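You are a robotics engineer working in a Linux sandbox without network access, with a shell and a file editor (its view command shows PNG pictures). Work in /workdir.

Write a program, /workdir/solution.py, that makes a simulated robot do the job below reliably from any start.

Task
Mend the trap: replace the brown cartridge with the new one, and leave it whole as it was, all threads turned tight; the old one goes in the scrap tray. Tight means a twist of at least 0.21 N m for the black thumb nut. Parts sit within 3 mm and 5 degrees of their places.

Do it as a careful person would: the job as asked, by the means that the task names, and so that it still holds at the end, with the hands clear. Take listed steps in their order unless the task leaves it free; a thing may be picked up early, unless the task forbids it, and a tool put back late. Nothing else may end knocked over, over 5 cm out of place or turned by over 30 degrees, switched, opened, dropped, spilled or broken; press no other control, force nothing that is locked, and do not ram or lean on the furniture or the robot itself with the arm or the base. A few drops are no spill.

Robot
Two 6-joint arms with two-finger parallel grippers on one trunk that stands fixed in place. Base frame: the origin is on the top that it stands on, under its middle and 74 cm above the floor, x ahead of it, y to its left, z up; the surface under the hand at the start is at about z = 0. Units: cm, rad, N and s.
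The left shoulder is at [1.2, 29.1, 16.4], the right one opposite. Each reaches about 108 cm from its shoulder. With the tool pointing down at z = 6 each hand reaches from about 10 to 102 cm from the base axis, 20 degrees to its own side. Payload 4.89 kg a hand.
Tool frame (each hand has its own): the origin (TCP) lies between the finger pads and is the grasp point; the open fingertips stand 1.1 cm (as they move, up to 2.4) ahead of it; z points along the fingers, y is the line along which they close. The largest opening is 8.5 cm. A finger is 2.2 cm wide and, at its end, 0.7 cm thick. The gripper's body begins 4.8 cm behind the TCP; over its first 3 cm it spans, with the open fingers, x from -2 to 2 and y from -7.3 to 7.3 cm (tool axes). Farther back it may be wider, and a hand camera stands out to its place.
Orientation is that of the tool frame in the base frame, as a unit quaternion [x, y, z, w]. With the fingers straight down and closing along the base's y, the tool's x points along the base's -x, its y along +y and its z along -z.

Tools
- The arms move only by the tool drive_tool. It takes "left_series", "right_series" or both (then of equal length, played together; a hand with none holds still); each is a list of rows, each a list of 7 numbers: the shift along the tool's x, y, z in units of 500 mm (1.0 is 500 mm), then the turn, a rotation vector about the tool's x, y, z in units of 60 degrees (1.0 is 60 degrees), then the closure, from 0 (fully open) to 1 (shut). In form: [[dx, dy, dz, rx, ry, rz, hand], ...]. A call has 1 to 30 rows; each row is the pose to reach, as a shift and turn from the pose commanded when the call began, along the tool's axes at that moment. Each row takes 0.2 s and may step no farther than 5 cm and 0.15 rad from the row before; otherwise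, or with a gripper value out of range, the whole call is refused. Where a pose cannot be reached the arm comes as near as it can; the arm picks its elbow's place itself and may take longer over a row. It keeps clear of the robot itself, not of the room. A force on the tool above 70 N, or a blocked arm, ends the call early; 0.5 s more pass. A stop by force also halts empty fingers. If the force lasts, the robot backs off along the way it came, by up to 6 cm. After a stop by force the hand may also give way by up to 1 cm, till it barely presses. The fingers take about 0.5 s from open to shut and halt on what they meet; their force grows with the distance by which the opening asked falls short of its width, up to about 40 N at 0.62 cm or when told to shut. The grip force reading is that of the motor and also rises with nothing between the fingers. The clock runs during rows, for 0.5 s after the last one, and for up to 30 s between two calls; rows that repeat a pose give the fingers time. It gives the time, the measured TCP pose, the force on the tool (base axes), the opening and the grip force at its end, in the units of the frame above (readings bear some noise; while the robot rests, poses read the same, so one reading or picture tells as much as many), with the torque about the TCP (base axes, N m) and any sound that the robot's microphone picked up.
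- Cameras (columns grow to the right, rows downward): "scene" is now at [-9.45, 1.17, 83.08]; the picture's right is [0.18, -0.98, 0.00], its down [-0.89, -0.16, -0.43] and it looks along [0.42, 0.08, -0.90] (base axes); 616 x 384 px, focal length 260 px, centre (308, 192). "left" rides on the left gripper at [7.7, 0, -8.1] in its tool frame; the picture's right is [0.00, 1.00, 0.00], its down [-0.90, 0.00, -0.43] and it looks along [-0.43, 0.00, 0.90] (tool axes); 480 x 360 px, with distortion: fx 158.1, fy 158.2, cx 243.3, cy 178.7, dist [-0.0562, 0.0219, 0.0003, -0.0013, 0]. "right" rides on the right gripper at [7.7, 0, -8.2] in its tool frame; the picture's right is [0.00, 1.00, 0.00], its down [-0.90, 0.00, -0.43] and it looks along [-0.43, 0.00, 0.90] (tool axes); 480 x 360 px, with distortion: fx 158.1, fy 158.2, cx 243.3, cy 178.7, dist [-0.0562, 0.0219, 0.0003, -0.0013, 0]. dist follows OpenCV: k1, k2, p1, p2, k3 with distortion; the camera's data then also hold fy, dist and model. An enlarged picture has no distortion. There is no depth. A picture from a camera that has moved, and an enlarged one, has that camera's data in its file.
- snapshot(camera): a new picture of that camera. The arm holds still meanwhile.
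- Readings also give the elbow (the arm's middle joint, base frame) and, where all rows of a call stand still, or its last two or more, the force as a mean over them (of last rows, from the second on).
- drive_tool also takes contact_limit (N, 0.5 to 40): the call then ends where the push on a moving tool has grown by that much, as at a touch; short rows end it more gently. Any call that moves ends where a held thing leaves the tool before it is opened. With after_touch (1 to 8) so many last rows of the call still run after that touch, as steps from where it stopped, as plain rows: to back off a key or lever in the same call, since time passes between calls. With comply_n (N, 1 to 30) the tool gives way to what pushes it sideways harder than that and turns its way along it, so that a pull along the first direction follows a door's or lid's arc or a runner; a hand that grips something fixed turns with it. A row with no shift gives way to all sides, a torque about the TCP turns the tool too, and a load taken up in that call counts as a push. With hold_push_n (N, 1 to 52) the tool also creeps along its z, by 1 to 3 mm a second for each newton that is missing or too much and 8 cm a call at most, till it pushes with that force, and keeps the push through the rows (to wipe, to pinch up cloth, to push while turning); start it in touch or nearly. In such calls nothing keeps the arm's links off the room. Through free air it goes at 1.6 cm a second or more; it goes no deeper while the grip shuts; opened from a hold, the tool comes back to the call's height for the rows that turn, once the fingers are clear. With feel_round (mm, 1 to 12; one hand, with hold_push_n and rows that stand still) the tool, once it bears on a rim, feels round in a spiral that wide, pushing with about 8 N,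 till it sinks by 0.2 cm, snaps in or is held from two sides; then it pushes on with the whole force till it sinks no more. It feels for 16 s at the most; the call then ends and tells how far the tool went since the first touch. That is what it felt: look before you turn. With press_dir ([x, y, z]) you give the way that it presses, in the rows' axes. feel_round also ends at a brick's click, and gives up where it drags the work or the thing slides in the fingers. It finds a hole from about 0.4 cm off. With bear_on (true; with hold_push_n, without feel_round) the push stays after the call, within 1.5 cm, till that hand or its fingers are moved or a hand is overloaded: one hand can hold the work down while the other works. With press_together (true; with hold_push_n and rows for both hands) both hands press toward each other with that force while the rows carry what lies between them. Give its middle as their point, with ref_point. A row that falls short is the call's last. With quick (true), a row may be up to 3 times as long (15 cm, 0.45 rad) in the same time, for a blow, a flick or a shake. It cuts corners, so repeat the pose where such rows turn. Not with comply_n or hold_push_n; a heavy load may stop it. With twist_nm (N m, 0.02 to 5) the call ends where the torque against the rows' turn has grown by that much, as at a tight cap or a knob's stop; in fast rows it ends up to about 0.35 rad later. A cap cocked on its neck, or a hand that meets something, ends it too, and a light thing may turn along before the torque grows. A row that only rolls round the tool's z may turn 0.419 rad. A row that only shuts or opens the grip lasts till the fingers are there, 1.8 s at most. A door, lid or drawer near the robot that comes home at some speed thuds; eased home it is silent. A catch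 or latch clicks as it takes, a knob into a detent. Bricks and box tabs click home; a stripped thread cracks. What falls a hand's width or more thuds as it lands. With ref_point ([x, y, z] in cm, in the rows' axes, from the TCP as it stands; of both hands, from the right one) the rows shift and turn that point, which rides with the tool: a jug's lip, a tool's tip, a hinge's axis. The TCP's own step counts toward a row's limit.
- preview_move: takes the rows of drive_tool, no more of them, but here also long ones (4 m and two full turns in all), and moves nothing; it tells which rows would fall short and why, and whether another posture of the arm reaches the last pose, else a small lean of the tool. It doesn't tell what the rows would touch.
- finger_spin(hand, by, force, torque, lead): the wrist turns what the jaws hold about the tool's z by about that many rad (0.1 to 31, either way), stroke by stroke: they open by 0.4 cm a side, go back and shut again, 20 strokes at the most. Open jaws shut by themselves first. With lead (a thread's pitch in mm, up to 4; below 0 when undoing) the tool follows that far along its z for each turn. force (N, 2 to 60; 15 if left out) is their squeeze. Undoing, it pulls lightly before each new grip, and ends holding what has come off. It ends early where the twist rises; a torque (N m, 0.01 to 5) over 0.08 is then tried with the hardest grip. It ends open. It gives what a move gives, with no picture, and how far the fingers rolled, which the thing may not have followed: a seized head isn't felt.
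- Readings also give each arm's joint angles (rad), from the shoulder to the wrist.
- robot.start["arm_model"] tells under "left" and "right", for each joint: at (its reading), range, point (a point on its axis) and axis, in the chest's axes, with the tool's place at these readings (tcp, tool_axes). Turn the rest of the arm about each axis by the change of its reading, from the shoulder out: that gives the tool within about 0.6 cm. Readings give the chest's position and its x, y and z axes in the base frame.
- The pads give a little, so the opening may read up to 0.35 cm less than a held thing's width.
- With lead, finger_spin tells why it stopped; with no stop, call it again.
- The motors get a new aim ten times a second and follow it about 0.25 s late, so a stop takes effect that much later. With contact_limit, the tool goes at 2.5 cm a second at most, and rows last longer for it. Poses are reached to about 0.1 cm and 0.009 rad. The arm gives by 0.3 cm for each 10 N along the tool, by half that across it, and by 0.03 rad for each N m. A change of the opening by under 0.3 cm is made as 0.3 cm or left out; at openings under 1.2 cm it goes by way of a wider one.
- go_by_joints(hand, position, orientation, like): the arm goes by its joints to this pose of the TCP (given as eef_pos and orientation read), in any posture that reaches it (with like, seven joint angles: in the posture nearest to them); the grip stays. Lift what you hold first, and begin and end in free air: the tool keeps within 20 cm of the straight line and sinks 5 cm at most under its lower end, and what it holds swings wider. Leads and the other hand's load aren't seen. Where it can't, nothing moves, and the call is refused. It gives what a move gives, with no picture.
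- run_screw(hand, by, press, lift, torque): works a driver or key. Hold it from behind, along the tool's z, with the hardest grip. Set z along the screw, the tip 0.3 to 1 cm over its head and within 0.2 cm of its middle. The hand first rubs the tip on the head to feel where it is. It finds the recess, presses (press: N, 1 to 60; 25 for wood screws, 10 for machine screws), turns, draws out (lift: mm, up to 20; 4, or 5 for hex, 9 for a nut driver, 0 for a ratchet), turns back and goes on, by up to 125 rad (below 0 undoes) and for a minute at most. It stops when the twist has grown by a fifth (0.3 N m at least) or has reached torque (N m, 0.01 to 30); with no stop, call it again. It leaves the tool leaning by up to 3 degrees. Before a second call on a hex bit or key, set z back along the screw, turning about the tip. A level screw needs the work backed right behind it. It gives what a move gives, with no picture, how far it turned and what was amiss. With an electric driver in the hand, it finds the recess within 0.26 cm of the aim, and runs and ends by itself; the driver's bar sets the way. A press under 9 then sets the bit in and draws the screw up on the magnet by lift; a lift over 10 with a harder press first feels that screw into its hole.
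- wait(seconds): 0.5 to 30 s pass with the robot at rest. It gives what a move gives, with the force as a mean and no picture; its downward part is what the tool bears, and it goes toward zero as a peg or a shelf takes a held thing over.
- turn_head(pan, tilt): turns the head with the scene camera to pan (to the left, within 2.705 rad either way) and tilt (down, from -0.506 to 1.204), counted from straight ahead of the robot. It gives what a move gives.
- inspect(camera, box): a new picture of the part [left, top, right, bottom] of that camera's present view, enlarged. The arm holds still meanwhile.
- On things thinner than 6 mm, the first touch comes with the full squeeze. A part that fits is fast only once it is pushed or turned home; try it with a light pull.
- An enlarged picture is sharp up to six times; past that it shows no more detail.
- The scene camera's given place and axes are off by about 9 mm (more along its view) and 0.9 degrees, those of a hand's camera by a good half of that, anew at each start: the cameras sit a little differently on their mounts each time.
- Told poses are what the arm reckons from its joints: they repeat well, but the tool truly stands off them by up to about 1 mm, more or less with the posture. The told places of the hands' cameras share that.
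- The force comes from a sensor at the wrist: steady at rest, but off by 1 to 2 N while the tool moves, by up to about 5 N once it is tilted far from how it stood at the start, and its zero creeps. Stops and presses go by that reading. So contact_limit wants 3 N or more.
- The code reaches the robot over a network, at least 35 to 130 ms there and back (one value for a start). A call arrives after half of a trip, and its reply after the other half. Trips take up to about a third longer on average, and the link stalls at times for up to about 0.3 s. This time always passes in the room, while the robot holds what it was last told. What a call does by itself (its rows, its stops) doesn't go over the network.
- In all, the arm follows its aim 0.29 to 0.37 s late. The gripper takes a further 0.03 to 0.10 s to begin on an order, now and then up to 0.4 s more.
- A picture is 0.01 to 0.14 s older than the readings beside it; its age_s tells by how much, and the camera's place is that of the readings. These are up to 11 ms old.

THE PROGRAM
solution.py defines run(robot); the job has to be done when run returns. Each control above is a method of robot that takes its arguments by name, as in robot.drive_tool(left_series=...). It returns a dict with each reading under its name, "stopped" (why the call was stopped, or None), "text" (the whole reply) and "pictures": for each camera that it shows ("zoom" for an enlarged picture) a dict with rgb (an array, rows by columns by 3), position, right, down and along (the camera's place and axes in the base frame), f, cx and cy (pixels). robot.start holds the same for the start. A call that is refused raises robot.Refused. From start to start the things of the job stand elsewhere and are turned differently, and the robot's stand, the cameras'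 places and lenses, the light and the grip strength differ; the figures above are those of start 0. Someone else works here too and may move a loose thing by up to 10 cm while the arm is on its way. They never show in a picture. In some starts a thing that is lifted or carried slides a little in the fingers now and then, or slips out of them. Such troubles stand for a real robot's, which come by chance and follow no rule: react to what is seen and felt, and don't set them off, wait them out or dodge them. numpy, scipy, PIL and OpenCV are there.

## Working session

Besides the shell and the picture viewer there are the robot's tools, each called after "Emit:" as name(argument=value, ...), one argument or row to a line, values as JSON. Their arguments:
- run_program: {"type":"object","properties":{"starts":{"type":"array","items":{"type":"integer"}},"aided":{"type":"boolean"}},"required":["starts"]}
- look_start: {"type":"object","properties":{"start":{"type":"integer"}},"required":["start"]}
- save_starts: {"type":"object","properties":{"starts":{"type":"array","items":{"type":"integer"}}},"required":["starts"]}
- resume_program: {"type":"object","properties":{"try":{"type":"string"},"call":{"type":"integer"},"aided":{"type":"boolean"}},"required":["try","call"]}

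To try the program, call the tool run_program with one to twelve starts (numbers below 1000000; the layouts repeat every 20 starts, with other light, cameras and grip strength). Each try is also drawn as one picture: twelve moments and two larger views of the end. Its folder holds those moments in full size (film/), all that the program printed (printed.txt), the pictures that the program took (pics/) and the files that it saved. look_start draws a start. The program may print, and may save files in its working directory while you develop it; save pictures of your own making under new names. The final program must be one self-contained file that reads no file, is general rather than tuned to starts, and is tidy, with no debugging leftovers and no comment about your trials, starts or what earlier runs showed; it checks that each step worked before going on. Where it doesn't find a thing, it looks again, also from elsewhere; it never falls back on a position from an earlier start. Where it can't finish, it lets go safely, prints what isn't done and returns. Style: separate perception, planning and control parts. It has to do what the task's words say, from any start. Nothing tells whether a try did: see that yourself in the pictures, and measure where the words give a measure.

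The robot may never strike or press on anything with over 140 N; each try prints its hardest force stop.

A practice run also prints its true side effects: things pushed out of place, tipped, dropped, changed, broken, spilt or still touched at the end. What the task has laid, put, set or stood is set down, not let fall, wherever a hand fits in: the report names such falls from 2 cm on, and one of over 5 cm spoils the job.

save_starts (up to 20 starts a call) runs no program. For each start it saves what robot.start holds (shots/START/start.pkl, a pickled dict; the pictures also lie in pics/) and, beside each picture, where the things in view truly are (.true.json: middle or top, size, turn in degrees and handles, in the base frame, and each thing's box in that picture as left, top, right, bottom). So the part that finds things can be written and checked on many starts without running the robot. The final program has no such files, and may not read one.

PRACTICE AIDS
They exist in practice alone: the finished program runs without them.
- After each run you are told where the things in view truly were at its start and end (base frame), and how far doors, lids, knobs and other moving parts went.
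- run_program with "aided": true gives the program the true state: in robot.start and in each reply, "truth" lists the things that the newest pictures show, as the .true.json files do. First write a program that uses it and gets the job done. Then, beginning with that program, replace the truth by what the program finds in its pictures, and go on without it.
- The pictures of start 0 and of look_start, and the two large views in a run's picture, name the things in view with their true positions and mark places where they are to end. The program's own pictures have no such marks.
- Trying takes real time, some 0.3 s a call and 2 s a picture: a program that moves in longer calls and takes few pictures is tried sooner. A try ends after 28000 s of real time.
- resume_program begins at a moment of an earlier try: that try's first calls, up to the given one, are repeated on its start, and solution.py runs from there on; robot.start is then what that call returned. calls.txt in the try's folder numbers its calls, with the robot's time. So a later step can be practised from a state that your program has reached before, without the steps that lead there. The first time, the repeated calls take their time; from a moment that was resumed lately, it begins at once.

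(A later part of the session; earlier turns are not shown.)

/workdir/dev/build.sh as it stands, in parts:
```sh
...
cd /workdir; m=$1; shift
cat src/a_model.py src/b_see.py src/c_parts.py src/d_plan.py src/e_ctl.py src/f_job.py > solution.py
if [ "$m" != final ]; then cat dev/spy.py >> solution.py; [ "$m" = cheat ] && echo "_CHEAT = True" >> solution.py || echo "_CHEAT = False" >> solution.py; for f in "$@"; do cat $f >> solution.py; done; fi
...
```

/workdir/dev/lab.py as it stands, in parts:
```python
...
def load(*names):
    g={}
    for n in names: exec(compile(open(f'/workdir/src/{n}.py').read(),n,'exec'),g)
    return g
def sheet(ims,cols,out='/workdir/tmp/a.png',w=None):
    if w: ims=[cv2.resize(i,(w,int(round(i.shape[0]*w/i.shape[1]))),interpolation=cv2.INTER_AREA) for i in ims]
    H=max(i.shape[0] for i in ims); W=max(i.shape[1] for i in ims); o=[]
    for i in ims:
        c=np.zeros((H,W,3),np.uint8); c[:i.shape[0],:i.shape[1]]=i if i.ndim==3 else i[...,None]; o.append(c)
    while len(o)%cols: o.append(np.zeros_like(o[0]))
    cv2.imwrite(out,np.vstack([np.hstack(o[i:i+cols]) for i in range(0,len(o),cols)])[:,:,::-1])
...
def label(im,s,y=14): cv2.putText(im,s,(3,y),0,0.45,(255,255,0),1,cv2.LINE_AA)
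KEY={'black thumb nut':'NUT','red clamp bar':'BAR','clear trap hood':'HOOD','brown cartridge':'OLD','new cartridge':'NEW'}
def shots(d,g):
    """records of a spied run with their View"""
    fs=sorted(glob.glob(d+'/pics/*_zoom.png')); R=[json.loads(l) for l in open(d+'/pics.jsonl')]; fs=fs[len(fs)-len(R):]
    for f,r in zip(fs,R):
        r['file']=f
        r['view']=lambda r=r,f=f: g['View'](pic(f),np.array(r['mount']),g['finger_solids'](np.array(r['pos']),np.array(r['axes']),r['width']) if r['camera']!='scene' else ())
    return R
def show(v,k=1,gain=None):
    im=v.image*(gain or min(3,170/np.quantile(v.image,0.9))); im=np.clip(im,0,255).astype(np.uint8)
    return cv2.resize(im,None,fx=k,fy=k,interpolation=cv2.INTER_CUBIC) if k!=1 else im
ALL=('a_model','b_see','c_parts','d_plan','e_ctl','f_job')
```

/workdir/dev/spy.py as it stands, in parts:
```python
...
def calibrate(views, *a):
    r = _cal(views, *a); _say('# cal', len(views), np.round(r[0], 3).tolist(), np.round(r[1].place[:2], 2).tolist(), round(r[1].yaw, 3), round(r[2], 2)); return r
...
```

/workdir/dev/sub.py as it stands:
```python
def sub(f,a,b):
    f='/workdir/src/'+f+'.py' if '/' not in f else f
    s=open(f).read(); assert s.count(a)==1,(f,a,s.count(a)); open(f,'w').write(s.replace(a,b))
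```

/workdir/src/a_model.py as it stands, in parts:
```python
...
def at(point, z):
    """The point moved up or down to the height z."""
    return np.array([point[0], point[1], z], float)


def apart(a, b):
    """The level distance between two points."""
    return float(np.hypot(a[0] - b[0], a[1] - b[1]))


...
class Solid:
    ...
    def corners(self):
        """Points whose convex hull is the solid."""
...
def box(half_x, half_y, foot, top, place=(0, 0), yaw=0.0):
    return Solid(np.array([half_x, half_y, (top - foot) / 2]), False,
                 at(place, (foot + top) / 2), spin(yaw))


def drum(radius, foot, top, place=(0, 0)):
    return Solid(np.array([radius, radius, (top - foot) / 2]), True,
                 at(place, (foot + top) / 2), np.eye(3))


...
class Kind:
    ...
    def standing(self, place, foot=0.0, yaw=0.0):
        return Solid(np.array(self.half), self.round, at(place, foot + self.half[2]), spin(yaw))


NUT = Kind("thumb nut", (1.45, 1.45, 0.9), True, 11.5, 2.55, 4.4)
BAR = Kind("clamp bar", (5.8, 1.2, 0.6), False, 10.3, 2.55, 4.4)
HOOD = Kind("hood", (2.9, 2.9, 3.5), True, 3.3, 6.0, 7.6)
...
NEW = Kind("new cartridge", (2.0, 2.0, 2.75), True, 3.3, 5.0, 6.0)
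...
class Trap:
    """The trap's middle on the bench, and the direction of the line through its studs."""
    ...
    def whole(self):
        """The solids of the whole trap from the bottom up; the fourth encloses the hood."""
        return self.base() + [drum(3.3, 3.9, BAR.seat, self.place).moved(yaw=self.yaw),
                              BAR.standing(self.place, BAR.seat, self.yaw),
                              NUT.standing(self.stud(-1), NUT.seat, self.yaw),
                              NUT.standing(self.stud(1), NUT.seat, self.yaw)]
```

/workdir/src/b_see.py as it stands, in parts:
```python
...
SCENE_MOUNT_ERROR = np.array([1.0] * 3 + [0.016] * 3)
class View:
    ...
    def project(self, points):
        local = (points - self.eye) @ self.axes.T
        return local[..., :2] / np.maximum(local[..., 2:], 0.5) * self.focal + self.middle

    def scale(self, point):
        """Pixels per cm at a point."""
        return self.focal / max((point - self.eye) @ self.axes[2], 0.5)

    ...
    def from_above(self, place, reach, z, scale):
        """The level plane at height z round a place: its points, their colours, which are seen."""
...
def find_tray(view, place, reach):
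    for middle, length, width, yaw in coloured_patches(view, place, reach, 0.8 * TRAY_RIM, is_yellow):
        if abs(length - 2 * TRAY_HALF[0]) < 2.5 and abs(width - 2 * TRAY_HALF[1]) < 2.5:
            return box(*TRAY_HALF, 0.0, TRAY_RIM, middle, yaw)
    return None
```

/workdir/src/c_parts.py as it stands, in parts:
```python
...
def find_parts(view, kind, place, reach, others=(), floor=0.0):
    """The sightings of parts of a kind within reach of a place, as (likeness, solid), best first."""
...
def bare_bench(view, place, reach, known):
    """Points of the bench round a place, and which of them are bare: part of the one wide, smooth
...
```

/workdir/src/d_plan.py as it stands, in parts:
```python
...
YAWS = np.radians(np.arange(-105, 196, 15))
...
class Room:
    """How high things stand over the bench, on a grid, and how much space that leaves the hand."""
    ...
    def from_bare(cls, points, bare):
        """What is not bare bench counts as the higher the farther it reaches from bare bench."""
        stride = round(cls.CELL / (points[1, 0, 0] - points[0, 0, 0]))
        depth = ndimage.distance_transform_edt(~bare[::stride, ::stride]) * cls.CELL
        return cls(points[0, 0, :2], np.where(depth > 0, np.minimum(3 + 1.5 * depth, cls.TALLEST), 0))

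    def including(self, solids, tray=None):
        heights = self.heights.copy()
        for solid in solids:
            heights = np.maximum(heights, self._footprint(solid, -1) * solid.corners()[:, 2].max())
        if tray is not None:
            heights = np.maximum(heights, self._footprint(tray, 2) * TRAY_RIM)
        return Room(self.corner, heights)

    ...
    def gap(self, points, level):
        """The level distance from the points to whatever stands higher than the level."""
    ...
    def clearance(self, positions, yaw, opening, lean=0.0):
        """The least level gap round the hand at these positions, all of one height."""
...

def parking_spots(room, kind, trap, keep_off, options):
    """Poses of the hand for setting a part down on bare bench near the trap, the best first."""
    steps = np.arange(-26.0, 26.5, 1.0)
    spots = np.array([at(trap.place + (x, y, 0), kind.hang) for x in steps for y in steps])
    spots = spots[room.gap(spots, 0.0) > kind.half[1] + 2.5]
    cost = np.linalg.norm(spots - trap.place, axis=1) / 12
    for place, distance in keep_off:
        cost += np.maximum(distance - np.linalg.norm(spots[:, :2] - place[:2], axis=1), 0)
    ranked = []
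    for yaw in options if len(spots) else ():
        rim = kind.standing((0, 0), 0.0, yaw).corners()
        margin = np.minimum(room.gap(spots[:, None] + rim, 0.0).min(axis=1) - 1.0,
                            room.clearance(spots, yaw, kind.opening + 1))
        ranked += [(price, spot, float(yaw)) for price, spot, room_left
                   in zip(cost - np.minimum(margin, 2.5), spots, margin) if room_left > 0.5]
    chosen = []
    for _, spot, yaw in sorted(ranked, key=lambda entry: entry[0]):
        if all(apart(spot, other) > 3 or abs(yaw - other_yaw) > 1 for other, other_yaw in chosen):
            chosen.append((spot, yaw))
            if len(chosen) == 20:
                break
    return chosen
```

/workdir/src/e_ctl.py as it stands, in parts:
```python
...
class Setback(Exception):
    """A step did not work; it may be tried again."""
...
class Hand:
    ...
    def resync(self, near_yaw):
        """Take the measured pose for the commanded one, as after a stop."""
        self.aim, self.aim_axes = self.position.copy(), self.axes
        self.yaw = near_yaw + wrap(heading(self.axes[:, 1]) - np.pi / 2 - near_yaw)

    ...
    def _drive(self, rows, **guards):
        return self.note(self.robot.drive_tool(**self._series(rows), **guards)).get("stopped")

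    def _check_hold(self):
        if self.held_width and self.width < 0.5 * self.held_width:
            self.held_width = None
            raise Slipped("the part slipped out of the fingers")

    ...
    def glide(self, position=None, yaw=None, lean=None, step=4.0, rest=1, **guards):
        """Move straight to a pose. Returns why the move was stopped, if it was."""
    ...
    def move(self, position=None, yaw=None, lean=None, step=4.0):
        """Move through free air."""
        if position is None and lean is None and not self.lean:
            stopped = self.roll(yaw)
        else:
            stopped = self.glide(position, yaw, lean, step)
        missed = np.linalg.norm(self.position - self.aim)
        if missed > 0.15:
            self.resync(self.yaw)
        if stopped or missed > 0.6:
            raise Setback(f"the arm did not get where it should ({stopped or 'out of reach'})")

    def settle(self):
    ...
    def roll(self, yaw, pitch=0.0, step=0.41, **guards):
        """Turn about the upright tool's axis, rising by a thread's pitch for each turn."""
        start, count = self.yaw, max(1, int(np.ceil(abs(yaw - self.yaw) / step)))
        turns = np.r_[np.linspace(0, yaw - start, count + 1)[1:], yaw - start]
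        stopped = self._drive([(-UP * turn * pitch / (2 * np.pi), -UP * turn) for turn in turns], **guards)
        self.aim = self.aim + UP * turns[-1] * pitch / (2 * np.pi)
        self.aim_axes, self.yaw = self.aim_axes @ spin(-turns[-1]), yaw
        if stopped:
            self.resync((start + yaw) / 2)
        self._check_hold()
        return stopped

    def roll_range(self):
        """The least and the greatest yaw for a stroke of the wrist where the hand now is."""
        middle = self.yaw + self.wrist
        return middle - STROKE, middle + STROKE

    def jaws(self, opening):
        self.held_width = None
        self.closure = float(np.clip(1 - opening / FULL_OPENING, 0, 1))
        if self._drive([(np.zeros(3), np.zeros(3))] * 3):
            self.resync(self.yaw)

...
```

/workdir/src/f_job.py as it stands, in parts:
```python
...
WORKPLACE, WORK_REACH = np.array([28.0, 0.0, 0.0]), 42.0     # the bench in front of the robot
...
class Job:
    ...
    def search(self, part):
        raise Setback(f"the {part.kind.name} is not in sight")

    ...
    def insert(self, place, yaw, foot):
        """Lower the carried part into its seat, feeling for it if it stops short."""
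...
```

View /workdir/runs/015_start5/film.png

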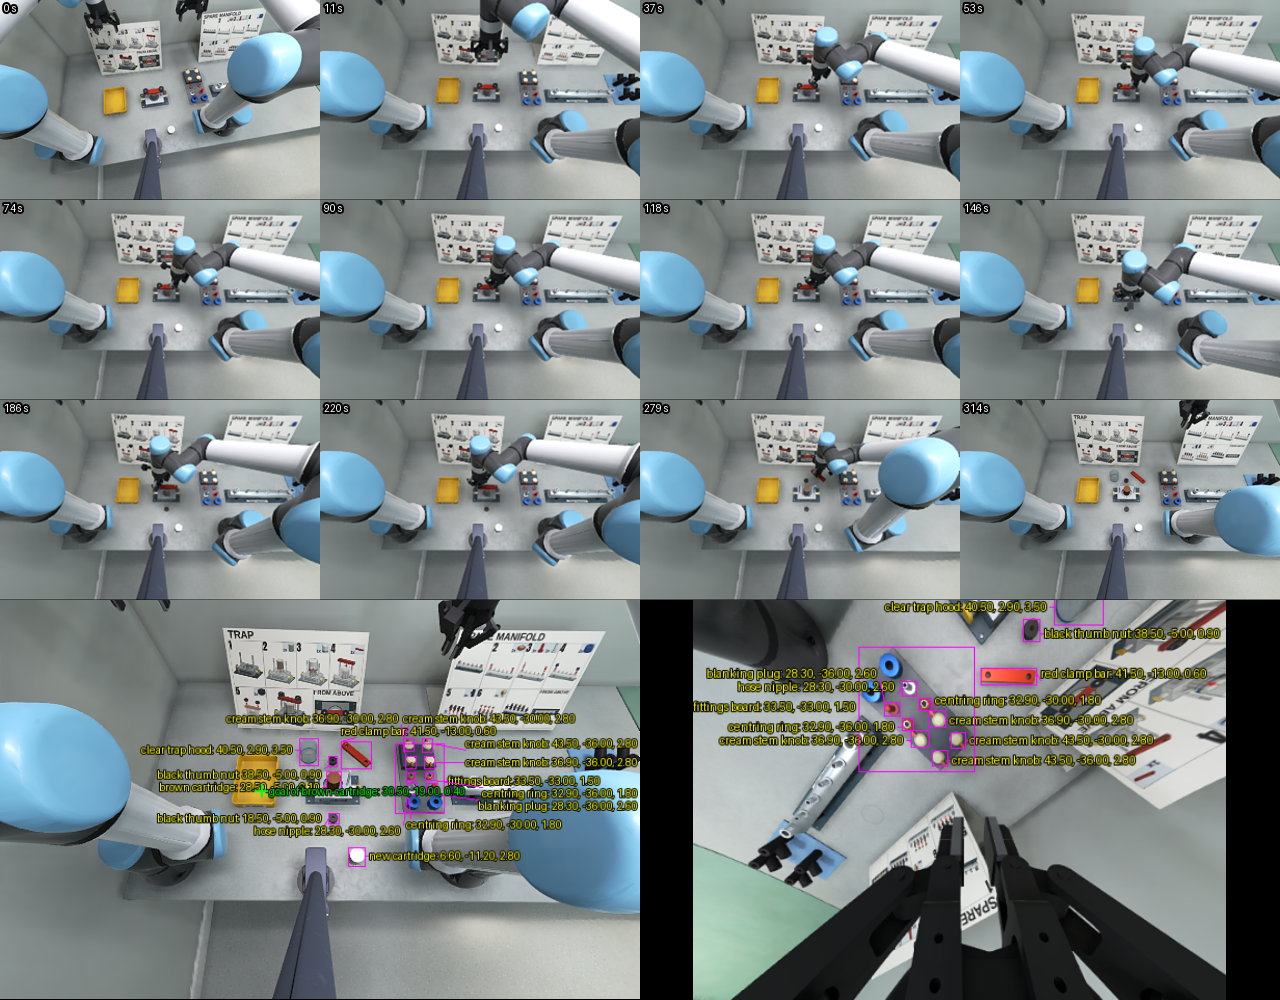

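```bash
cd /workdir && cat > tmp/tq.py <<'E'
import re,sys,ast
for s in sys.argv[1:]:
    L=open(f'runs/{s}/log.txt').read().split('\n'); i=[k for k,l in enumerate(L) if l.startswith('> snug')]
    if not i: continue
    print('==',s); out=[]; last=None
    for l in L[i[0]:]:
        if l.startswith('> '): out.append('|'+l[2:7])
        m=re.search(r"twist_nm': ([\d.]+)\} p=\[[-\d.]+, ([-\d.]+), ([\d.]+)\] j7=([-\d.]+).*Tz=([-\d.]+)(.*)",l)
        if m: last=f"y{float(m[2]):.0f} j{m[4]} T{m[5]}{'S' if 'torque grew' in m[6] else ''}"
        if 'inspect right' in l:
            T=ast.literal_eval(l[l.index('['):]); n=sorted([(t[1][1],t[2],t[1][2]) for t in T if t[0]=='nut']); b=[t[3] for t in T if t[0]=='bar']
            out.append(f"{last or ''} {[(int(a),z) for y,a,z in n]}{b if b and b[0] else ''};"); last=None
    print(' '.join(out))
E
python3 tmp/tq.py 015_start8 015_start17 015_start3 015_start12; grep -n '# find\|> fetch\|WRONG' runs/015_start17/log.txt | cut -c1-200
```

```text
== 015_start8
|snug  |snug  y-1 j2.53 T-0.14S [(-167, 12.6), (-56, 12.4)][1]; |back_  [(-167, 12.6), (144, 12.4)][1]; |snug  y-9 j-2.51 T-0.08S [(-102, 12.4), (144, 12.4)][1]; |back_  [(-57, 12.4), (144, 12.4)]; |snug  y-1 j-1.31 T-0.06S [(-57, 12.4), (60, 12.4)]; |snug  y-9 j-2.76 T-0.64S [(-64, 12.4), (60, 12.4)]; |tight y-9 j-2.68 T-0.41S [(-64, 12.4), (60, 12.4)]; y-1 j-2.50 T0.16 [(-64, 12.4), (43, 12.4)]; y-9 j-2.69 T-0.41S [(-64, 12.4), (43, 12.4)]; y-1 j-2.31 T0.23 [(-64, 12.4), (15, 12.4)]; y-9 j-2.69 T-0.39S [(-64, 12.4), (15, 12.4)]; y-1 j-2.12 T-0.29S [(-64, 12.4), (-25, 12.4)]; y-9 j-2.77 T-0.71S [(-64, 12.4), (-25, 12.4)]; y-1 j-2.75 T-0.45S [(-64, 12.4), (-24, 12.4)]; |check  [(-64, 12.4), (-24, 12.4)];
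== 015_start17
|snug  |snug  y9 j-1.61 T-0.26S [(-151, 12.6), (-163, 12.4)][1]; |back_  [(-151, 12.6), (37, 12.4)]; |snug  y1 j1.89 T-0.11S [(-13, 12.4), (37, 12.4)]; |back_  [(33, 12.4), (37, 12.4)]; |snug  y9 j-0.24 T-0.03S [(33, 12.4), (-92, 12.4)]; |snug  y1 j-2.13 T-0.09S [(8, 12.4), (-92, 12.4)]; |tight y1 j-2.51 T0.2 [(-4, 12.4), (-92, 12.4)]; y9 j-2.51 T0.31 [(-4, 12.4), (-108, 12.4)]; y1 j-2.31 T0.08 [(-17, 12.4), (-108, 12.4)]; y9 j-2.39 T-0.33S [(-17, 12.4), (-120, 12.4)]; y1 j-2.60 T-0.29S [(-23, 12.4), (-120, 12.4)]; y9 j-2.29 T-0.23S [(-23, 12.4), (-124, 12.4)]; y1 j-2.65 T-0.27S [(-23, 12.4), (-124, 12.4)]; y9 j-2.79 T-0.27S [(-23, 12.4), (-125, 12.4)]; |check  [(-23, 12.4), (-125, 12.4)];
== 015_start3
|snug  |snug  y-0 j2.66 T-0.23S [(-167, 12.6), (-116, 12.4)][1]; |back_  [(-167, 12.6), (85, 12.4)]; |snug  y-9 j-2.07 T-0.16S [(-130, 12.4), (85, 12.4)][1]; |back_  [(-85, 12.4), (85, 12.4)]; |snug  y-1 j-1.53 T-0.17S [(-84, 12.4), (12, 12.4)]; |snug  y-9 j-2.79 T-0.07S [(-85, 12.4), (13, 12.4)]; |tight y-9 j-2.51 T0.25 [(-85, 12.4), (13, 12.4)]; y-1 j-2.51 T0.16 [(-85, 12.4), (-4, 12.4)]; y-9 j-2.77 T-0.24S [(-85, 12.4), (-4, 12.4)]; y-1 j-2.30 T0.23 [(-85, 12.4), (-32, 12.4)]; y-9 j-2.00 T0.24 [(-85, 12.4), (-32, 12.4)]; y-1 j-2.01 T0.35 [(-85, 12.4), (-63, 12.4)]; y-9 j-2.79 T-0.18S [(-85, 12.4), (-63, 12.4)]; y-1 j-2.77 T-0.45S [(-85, 12.4), (-63, 12.4)]; |check  [(-85, 12.4), (-62, 12.4)];
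== 015_start12
|snug  |snug  y4 j2.53 T-0.29S [(-152, 12.6), (-75, 12.4)][1]; |back_  [(-152, 12.6), (126, 12.4)]; |snug  y-4 j2.17 T-0.36S [(-33, 12.4), (126, 12.4)]; |back_  [(9, 12.4), (126, 12.4)]; |snug  y4 j-0.24 T-0.09S [(9, 12.4), (-9, 12.4)]; |snug  y-4 j-2.61 T-0.17S [(-1, 12.4), (-9, 12.4)]; |tight y-4 j-2.50 T0.04 [(-9, 12.4), (-9, 12.4)]; y4 j-2.51 T0.27 [(-9, 12.4), (-25, 12.4)]; y-4 j-2.31 T0.14 [(-18, 12.4), (-25, 12.4)]; y4 j-2.32 T0.02S [(-18, 12.4), (-36, 12.4)]; y-4 j-2.72 T-0.47S [(-24, 12.4), (-36, 12.4)]; y4 j-2.23 T-0.17S [(-23, 12.4), (-39, 12.4)]; y-4 j-2.73 T-0.24S [(-23, 12.4), (-38, 12.4)]; y4 j-2.79 T-0.26S [(-23, 12.4), (-38, 12.4)]; |check  [(-23, 12.4), (-38, 12.4)];
33:# find new cartridge [(1.0, [11.28, -5.74, 2.75]), (0.6, [49.08, 27.21, 2.75])]
216:> fetch new cartridge
223:# find new cartridge [(1.0, [11.38, -5.76, 2.75]), (0.24, [20.82, -0.53, 2.75])]
228:# find new cartridge [(0.92, [11.37, -5.69, 2.75])]
249:> fetch hood
256:# find hood [(0.51, [34.37, 9.0, 3.5]), (0.29, [23.43, 5.17, 3.5])]
257:# WRONG hood
262:# find hood [(0.71, [34.39, 9.04, 3.5])]
285:> fetch clamp bar
291:# find clamp bar [(0.93, [34.49, -6.92, 0.6])]
296:# find clamp bar [(0.93, [34.55, -6.89, 0.6])]
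330:> fetch thumb nut
337:# find thumb nut [(0.71, [13.35, 9.95, 0.9]), (0.43, [21.1, 12.11, 0.9])]
342:# find thumb nut [(0.88, [13.3, 9.97, 0.9])]
377:> fetch thumb nut
384:# find thumb nut [(0.83, [33.57, 0.96, 0.9]), (0.35, [25.73, -1.98, 0.9])]
389:# find thumb nut [(0.81, [33.55, 0.98, 0.9])]
```

```bash
cd /workdir && cat > tmp/moves.py <<'E'
import re,sys,ast,glob,numpy as np
for d in sys.argv[1:]:
    L=open(d+'/log.txt').read().split('\n'); last={}; step=''; out=[]; pos=None; held=''
    for l in L:
        if l.startswith('> '): step=l[2:30]
        m=re.search(r' p=(\[.*?\]) j7.* w=([\d.]+)',l)
        if m: pos=np.array(ast.literal_eval(m[1]))
        if ' inspect ' in l:
            T=ast.literal_eval(l[l.index('['):]); n=l.split()[0]
            for name,c,yaw,tilt in T:
                c=np.array(c)
                if name in last and name!='nut' and np.linalg.norm(last[name]-c)>0.5 and c[2]<4 and last[name][2]<4 : out.append(f'{n} {step} {name} {last[name].tolist()}->{c.tolist()}')
                last[name]=c
                if pos is not None and np.hypot(*(pos-c)[:2])<1.2 and c[2]>pos[2]-5.5 and pos[2]>17 and c[2]>13.9:
                    exp={'nut':1.65,'bar':1.95,'hood':2.5,'old':2.25,'new':2.25}[name]; e=c-pos+[0,0,exp]
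                    if np.abs(e).max()>0.19 or tilt>1: out.append(f'{n} {step} {name} inhand {np.round(e,1).tolist()} tilt {tilt}')
    print(d); [print('   ',o) for o in out]
E
python3 tmp/moves.py runs/015_start*; python3 - <<'E'
import json,glob
for f in glob.glob('/workdir/shots/17/pics/*scene.true.json'):
    J=json.load(open(f)); J=J if isinstance(J,list) else J.get('things',J)
    print([(x['name'],x.get('centre') or x.get('middle')) for x in J if 'cartridge' in x['name']])
E
```

```text
runs/015_start10
    274 insert [23.47, 0.07, 0.0] 1. bar inhand [-0.0, -0.2, -0.0] tilt 0
runs/015_start11
runs/015_start12
    334 insert [23.52, -4.45, 0.0] 3 nut inhand [-0.0, -0.0, -0.0] tilt 2
runs/015_start14
    286 insert [28.43, -0.54, 0.0] 3 nut inhand [0.0, 0.0, 0.2] tilt 0
runs/015_start15
runs/015_start17
runs/015_start2
runs/015_start3
    200 fetch new cartridge new [31.8, -22.0, 2.8]->[37.4, -15.3, 2.8]
    340 insert [28.58, -9.32, 0.0] 3 nut inhand [0.1, -0.0, -0.0] tilt 2
runs/015_start5
runs/015_start6
    258 insert [28.44, -5.01, 0.0] 1 bar inhand [-0.1, -0.2, -0.1] tilt 0
runs/015_start8
    297 insert [28.41, -0.58, 0.0] 3 nut inhand [0.1, -0.0, -0.0] tilt 2
    329 insert [28.42, -9.38, 0.0] 3 nut inhand [-0.1, 0.0, -0.0] tilt 2
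runs/015_start9
[('new cartridge', [11.5, -5.7, 2.8]), ('brown cartridge', [23.5, 5.0, 6.1])]
```

```bash
cd /workdir && cat > tmp/hoodv.py <<'E'
import sys; sys.path.insert(0,'dev')
from lab import *
g=load(*ALL); ims=[]
for d in sorted(glob.glob('runs/015_start*')):
    R=[r for r in shots(d,g) if r['camera']=='right']
    for r in R:
        T=[t for t in r['truth'] if KEY.get(t['name'])=='HOOD' and t['centre'][2]<4]
        if T and np.hypot(*(np.array(T[0]['centre'])-r['pos'])[:2])<1.5 and r['width']>7:
            v=r['view'](); c=np.array(T[0]['centre']); p=v.project(c); s=v.scale(c)*6
            M=np.array([[2*s/256,0,p[0]-s],[0,2*s/256,p[1]-s]]); im=cv2.warpAffine(show(v),M,(256,256),flags=cv2.WARP_INVERSE_MAP|cv2.INTER_CUBIC)
            label(im,f"{d[-7:]} z{r['pos'][2]:.0f} {v.scale(c):.0f}px"); ims.append(im)
print(len(ims)); sheet(ims[:15],5)
E
python3 tmp/hoodv.py
```

```text
18
```

View /workdir/tmp/a.png

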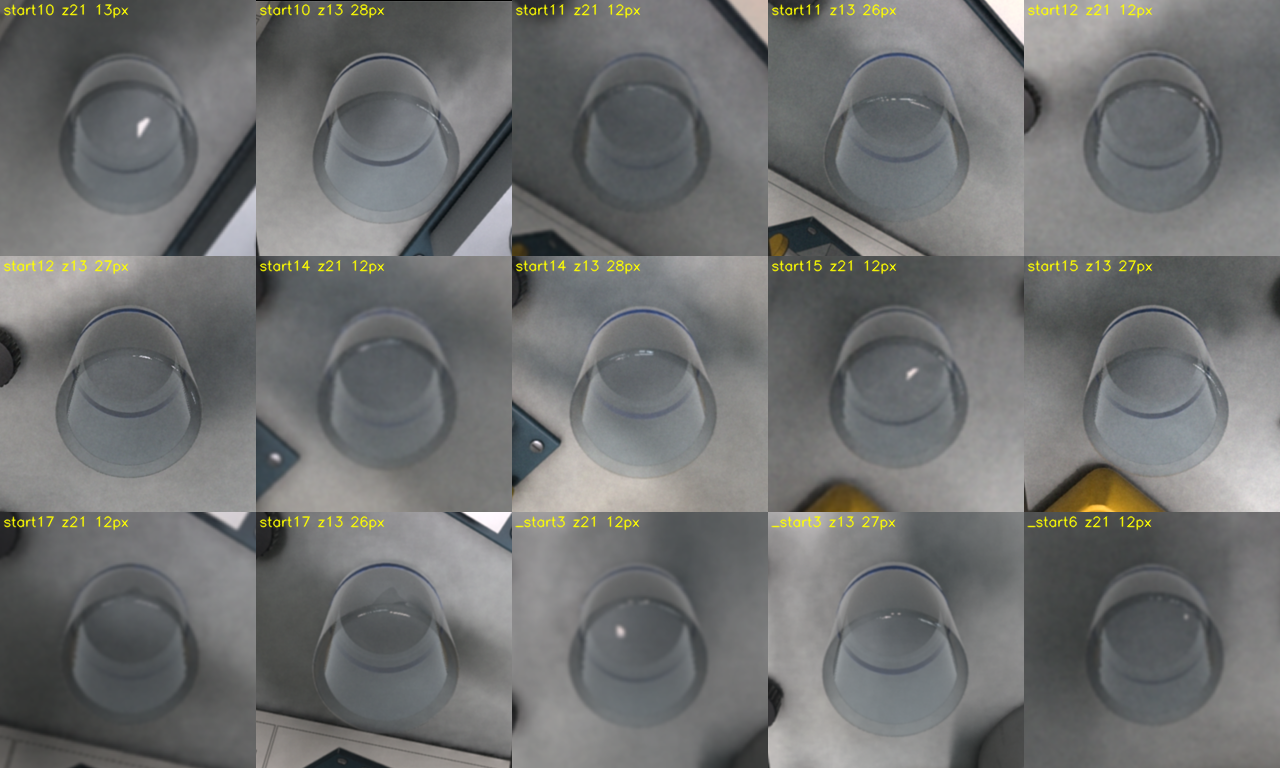

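```bash
cd /workdir && cat > tmp/roomv.py <<'E'
import sys; sys.path.insert(0,'dev')
from lab import *
g=load(*ALL); globals().update(g); ims=[]
for d in sys.argv[1:]:
    R=shots('runs/'+d,g); last=[r for r in R if r['trap']][0]; trap=Trap(at(last['trap'],0),last['trap'][2])
    v=R[0]['view'](); calibrate([v],trap,SCENE_MOUNT_ERROR,[1e-4]*3); tray=find_tray(v,WORKPLACE,WORK_REACH)
    new=find_parts(v,NEW,trap.place,WORK_REACH,trap.whole())[0][1]
    known=trap.whole()+[new,tray]; pts,bare=bare_bench(v,WORKPLACE,WORK_REACH,known)
    room=Room.from_bare(pts,bare).including(known[:-1],tray)
    _,col,seen=v.from_above(WORKPLACE,WORK_REACH,0,4); col=np.clip(col*170/np.quantile(col,.8),0,255).astype(np.uint8)
    h=cv2.resize(np.float32(room.heights),col.shape[:2][::-1],interpolation=cv2.INTER_NEAREST); hm=cv2.applyColorMap(np.uint8(h*9),cv2.COLORMAP_JET)[:,:,::-1]
    o=np.where((h>0)[...,None],(0.5*col+0.5*hm).astype(np.uint8),col)
    ims+=[np.ascontiguousarray(col[::-1,::-1]),np.ascontiguousarray(o[::-1,::-1])]; label(ims[-1],d)
sheet(ims,4)
E
python3 tmp/roomv.py 015_start9 015_start8 015_start17 015_start3 015_start12 015_start5
```

```text
(no output)
```

View /workdir/tmp/a.png

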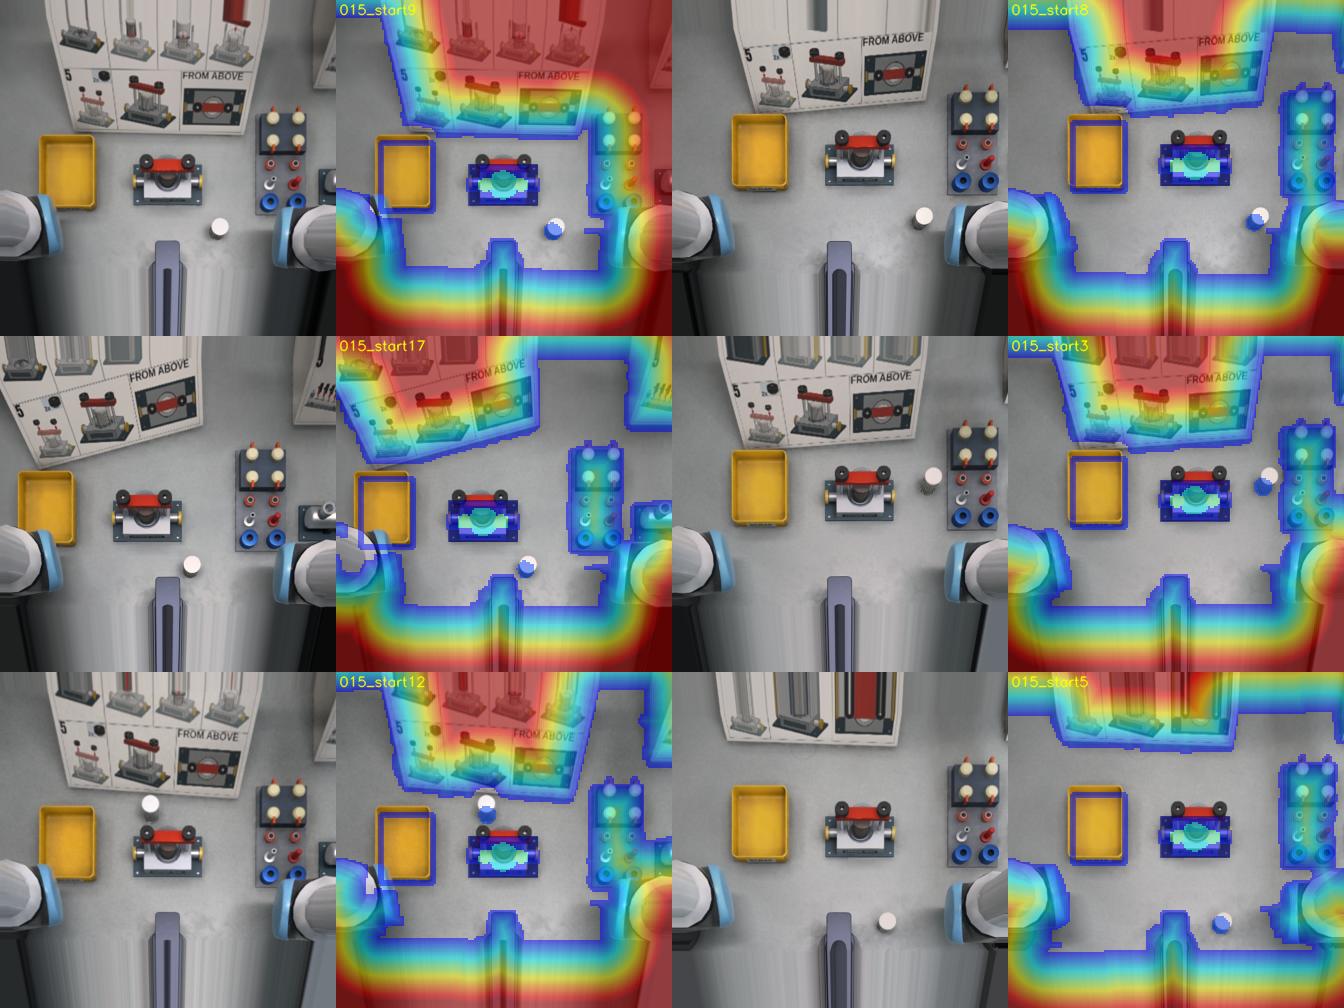

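```bash
cd /workdir && cp solution.py tmp/sol_015.py && cat > solution.py <<'E'
def run(robot):
    robot.wait(seconds=1)
E
grep -n "" runs/015_start12/calls.txt | tail -8; tail -12 runs/015_start12/log.txt | cut -c1-200
```

```text
501:501 861.9 s drive_tool
502:502 861.9 s inspect
503:503 863.4 s drive_tool
504:504 864.8 s drive_tool
505:505 866.9 s drive_tool
506:506 869.3 s drive_tool
507:507 869.4 s inspect
508:508 871.5 s drive_tool
  498 t=858.4 drive 2 {'contact_limit': 5} p=[23.45, 4.37, 14.1] j7=-2.80 w=4.35 F=[0.54, -0.41, 0.35] Tz=0.01 
  499 t=859.5 drive 2  p=[23.53, 4.38, 14.08] j7=-2.81 w=4.35 F=[0.0, -0.3, -0.2] Tz=0.01 
  500 t=860.9 drive 3  p=[23.53, 4.38, 14.09] j7=-2.81 w=2.92 F=[-0.3, 0.08, 0.35] Tz=-0.05 
  501 t=861.9 drive 9 {'twist_nm': 0.315} p=[23.53, 4.38, 14.07] j7=-2.79 w=2.92 F=[0.2, 0.4, 0.7] Tz=-0.26 ['stopped in row 2 (right hand): the torque grew by the amount asked; the commanded pose is 
  502 inspect right [('new', [23.5, 0.0, 6.1], 45.0, 0), ('hood', [23.5, 0.0, 6.8], 76.0, 0), ('bar', [23.5, 0.0, 10.9], -90.0, 0), ('nut', [23.5, 4.4, 12.4], -38.0, 0), ('nut', [23.5, -4.4, 12.4], -2
> check
  503 t=863.4 drive 3  p=[23.53, 4.39, 14.07] j7=-2.80 w=4.4 F=[0.44, -0.18, 0.51] Tz=0.0 
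  504 t=864.8 drive 4  p=[23.5, 4.35, 21.02] j7=-2.80 w=4.4 F=[0.9, 0.2, -0.3] Tz=0.0 
  505 t=866.9 drive 7  p=[23.6, -0.06, 20.98] j7=-2.06 w=4.4 F=[0.0, 0.3, 0.2] Tz=0.0 
  506 t=869.3 drive 9  p=[23.6, -0.07, 20.97] j7=0.87 w=4.4 F=[0.9, -0.4, -0.2] Tz=0.01 
  507 inspect right [('new', [23.5, 0.0, 6.1], 45.0, 0), ('hood', [23.5, 0.0, 6.8], 76.0, 0), ('bar', [23.5, 0.0, 10.9], -90.0, 0), ('nut', [23.5, 4.4, 12.4], -38.0, 0), ('nut', [23.5, -4.4, 12.4], -2
  508 t=871.5 drive 7  p=[23.58, -0.02, 34.02] j7=0.86 w=4.4 F=[0.3, -1.0, 0.1] Tz=-0.01 
```

Emit:
resume_program(
  try="015_start5",
  call=156,
)

```text
start 5: the program ran to its end; ended at 308 s after 1 calls; force stops 0; side effects: none; picture: runs/016_start5/film.png
truly, at the start (base frame, cm): new cartridge middle [6.6, -11.2, 2.8], turned 131.0 degrees; clear trap hood middle [28.5, -5.0, 6.8], turned -90.0 degrees; red clamp bar middle [28.5, -5.0, 10.9], turned -90.0 degrees; black thumb nut middle [28.5, -0.6, 12.4], turned -90.0 degrees; black thumb nut middle [28.5, -9.4, 12.4], turned -90.0 degrees; brown cartridge middle [28.5, -5.0, 6.1], turned -90.0 degrees; scrap tray top [30.5, 19.0, 0.4], turned -90.0 degrees; leaflet middle [61.1, 6.5, 13.3], turned -92.0 degrees; cream stem knob middle [43.5, -30.0, 2.8], turned 90.0 degrees; cream stem knob middle [43.5, -36.0, 2.8], turned 90.0 degrees; cream stem knob middle [36.9, -30.0, 2.8], turned -90.0 degrees; cream stem knob middle [36.9, -36.0, 2.8], turned -90.0 degrees; fittings board middle [33.5, -33.0, 1.5], turned -90.0 degrees; centring ring middle [32.9, -30.0, 1.8], turned -90.0 degrees; scrap tray middle [30.5, 19.0, 2.0], turned -90.0 degrees; centring ring middle [32.9, -36.0, 1.8], turned -90.0 degrees
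truly, at the end (base frame, cm): new cartridge middle [6.6, -11.2, 2.8], turned 131.0 degrees; clear trap hood middle [40.5, 2.9, 3.5], turned 172.0 degrees; red clamp bar middle [41.5, -13.0, 0.6], turned -135.0 degrees; black thumb nut middle [38.5, -5.0, 0.9], turned -31.0 degrees; black thumb nut middle [18.5, -5.0, 0.9], turned 159.0 degrees; brown cartridge middle [28.5, -5.0, 6.1], turned -90.0 degrees; scrap tray top [30.5, 19.0, 0.4], turned -90.0 degrees; leaflet middle [61.1, 6.5, 13.3], turned -92.0 degrees; scrap tray middle [30.5, 19.0, 2.0], turned -90.0 degrees; cream stem knob middle [43.5, -30.0, 2.8], turned 90.0 degrees; cream stem knob middle [36.9, -30.0, 2.8], turned -90.0 degrees; centring ring middle [32.9, -30.0, 1.8], turned -90.0 degrees; hose nipple middle [28.3, -30.0, 2.6], turned -90.0 degrees; fittings board middle [33.5, -33.0, 1.5], turned -90.0 degrees; knurled union nut middle [23.5, -29.7, 1.9], turned -90.0 degrees; cream stem knob middle [43.5, -36.0, 2.8], turned 90.0 degrees
```

```bash
cd /workdir && cp -r src tmp/src_015 && cat dev/sub.py && python3 - <<'E'
import sys; sys.path.insert(0,'dev')
from sub import sub
# control
sub('e_ctl','''        if position is None and lean is None and not self.lean:
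            stopped = self.roll(yaw)
        else:
            stopped = self.glide(position, yaw, lean, step)
        missed = np.linalg.norm(self.position - self.aim)
        if missed > 0.15:
            self.resync(self.yaw)
        if stopped or missed > 0.6:
            raise Setback(f"the arm did not get where it should ({stopped or 'out of reach'})")
''','''        rolling = position is None and lean is None and not self.lean
        position, yaw = self.aim if position is None else position, self.yaw if yaw is None else yaw
        stopped = self.roll(yaw) if rolling else self.glide(position, yaw, lean, step)
        if not stopped and self._miss() > 0.2:
            self.resync(self.yaw)
            stopped = self.glide(position, yaw, lean, step)
        if stopped or self._miss() > 0.6:
            self.resync(self.yaw)
            raise Setback(f"the arm did not get where it should ({stopped or 'out of reach'})")

    def _miss(self):
        """How far the tool, or a point 10 cm from it, is from where it was sent."""
        askew = Rotation.from_matrix(self.axes.T @ self.aim_axes).magnitude()
        return max(np.linalg.norm(self.position - self.aim), 10 * askew)
''')
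sub('e_ctl','''        if stopped:
            self.resync((start + yaw) / 2)
        self._check_hold()
        return stopped

    def roll_range''','''        if stopped:
            self.rest()
            self.resync((start + yaw) / 2)
        self._check_hold()
        return stopped

    def rest(self):
        """Stand still for a moment, so that the arm and the fingers catch up."""
        return self._drive([(np.zeros(3), np.zeros(3))] * 3)

    def roll_range''')
sub('e_ctl','''        if self._drive([(np.zeros(3), np.zeros(3))] * 3):
            self.resync''','''        if self.rest():
            self.resync''')
s=open('src/d_plan.py').read(); i=s.index('def parking_spots')
s=s[:i]+'''def finger_room(kind, spot, yaw):
    """The piece of bench that a part and the open fingers take up when it is set down."""
    return box(kind.half[0] + 0.5, kind.opening / 2 + 2.0, 0.0, 1.0, spot, yaw)


def parking_spots(room, booked, kind, near, leans=(0.0,)):
    """Poses (position, yaw) for setting a part down on bare bench that is not booked, the best first."""
    floor, steps = room.including(booked), np.arange(-26.0, 26.5, 1.0)
    spots = np.array([at(near + (x, y, 0), kind.hang) for x in steps for y in steps])
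    spots = spots[floor.gap(spots, 0.0) > kind.half[1] + 1.0]
    cost = np.linalg.norm(spots - near, axis=1) / 12
    ranked = []
    for yaw in YAWS[1::3] if len(spots) else ():
        rim = kind.standing((0, 0), 0.0, yaw).corners()
        margin = np.min([floor.gap(spots[:, None] + rim, 0.0).min(axis=1) - 0.5]
                        + [room.clearance(spots, yaw, kind.opening, lean) for lean in leans], axis=0)
        ranked += [(price, spot, float(yaw)) for price, spot, room_left
                   in zip(cost - np.minimum(margin, 2.5), spots, margin) if room_left > 0.7]
    chosen = []
    for _, spot, yaw in sorted(ranked, key=lambda entry: entry[0]):
        if all(apart(spot, other) > 2.5 or abs(yaw - other_yaw) > 1 for other, other_yaw in chosen):
            chosen.append((spot, yaw))
            yield spot, yaw
'''
open('src/d_plan.py','w').write(s)
E
cat > tmp/planv.py <<'E'
import sys,time; sys.path.insert(0,'dev')
from lab import *
g=load(*ALL); globals().update(g); ims=[]
def ok(p): return not (p[0]<21 and p[1]>11) and not (p[0]<10 and abs(p[1])<7) and not (p[0]<20 and p[1]<-17)
for d in sorted(glob.glob('runs/015_*')):
    R=shots(d,g); last=[r for r in R if r['trap']][0]; trap=Trap(at(last['trap'],0),last['trap'][2])
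    v=R[0]['view'](); calibrate([v],trap,SCENE_MOUNT_ERROR,[1e-4]*3); tray=find_tray(v,WORKPLACE,WORK_REACH)
    new=find_parts(v,NEW,trap.place,WORK_REACH,trap.whole())[0][1]
    known=trap.whole()+[new,tray]; pts,bare=bare_bench(v,WORKPLACE,WORK_REACH,known)
    room=Room.from_bare(pts,bare).including(known)
    _,col,seen=v.from_above(WORKPLACE,WORK_REACH,0,4); col=np.ascontiguousarray(np.clip(col*170/np.quantile(col,.8),0,255).astype(np.uint8))
    booked=[drum(4.5,0,1,new.centre)]; t=time.time(); n=[]
    for kind in (HOOD,BAR,NUT,NUT):
        for k,(spot,yaw) in enumerate(parking_spots(room,booked,kind,trap.place)):
            if ok(spot): break
        else: print('none',d,kind.name); continue
        n.append((k,round(float(room.clearance(spot,yaw,kind.opening)[0]),1)))
        booked.append(finger_room(kind,spot,yaw))
        for s,c in ((booked[-1],(0,255,0)),(kind.standing(spot,0,yaw),(255,0,0))):
            cv2.polylines(col,[cv2.convexHull(np.int32((s.corners()[:,:2]-pts[0,0,:2])[:,::-1]*4))],True,c,1)
    print(d,n,round(time.time()-t,1))
    ims+=[np.ascontiguousarray(col[::-1,::-1])]; label(ims[-1],d[-7:])
sheet(ims,4)
E
python3 tmp/planv.py
```

```text
def sub(f,a,b):
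    f='/workdir/src/'+f+'.py' if '/' not in f else f
    s=open(f).read(); assert s.count(a)==1,(f,a,s.count(a)); open(f,'w').write(s.replace(a,b))
runs/015_start10 [(0, 2.5), (0, 2.5), (0, 2.5), (0, 2.5)] 0.3
runs/015_start11 [(1, 2.5), (13, 2.5), (17, 2.0), (19, 3.0)] 0.3
runs/015_start12 [(0, 3.2), (6, 1.6), (0, 2.5), (0, 2.0)] 0.2
runs/015_start14 [(0, 2.5), (0, 3.0), (0, 2.5), (0, 2.5)] 0.3
runs/015_start15 [(0, 2.5), (0, 2.5), (0, 2.5), (0, 2.5)] 0.3
runs/015_start17 [(0, 2.5), (2, 2.5), (11, 2.1), (12, 2.0)] 0.3
runs/015_start2 [(0, 2.5), (0, 2.5), (0, 2.5), (0, 2.5)] 0.3
runs/015_start3 [(0, 5.0), (0, 3.5), (0, 2.5), (0, 3.0)] 0.3
runs/015_start5 [(0, 2.5), (0, 2.5), (0, 2.5), (0, 2.5)] 0.3
runs/015_start6 [(0, 5.0), (0, 2.5), (0, 2.5), (0, 2.5)] 0.3
runs/015_start8 [(0, 2.5), (0, 2.5), (0, 2.5), (0, 2.1)] 0.3
runs/015_start9 [(0, 3.2), (0, 1.0), (0, 2.1), (3, 1.5)] 0.2
```

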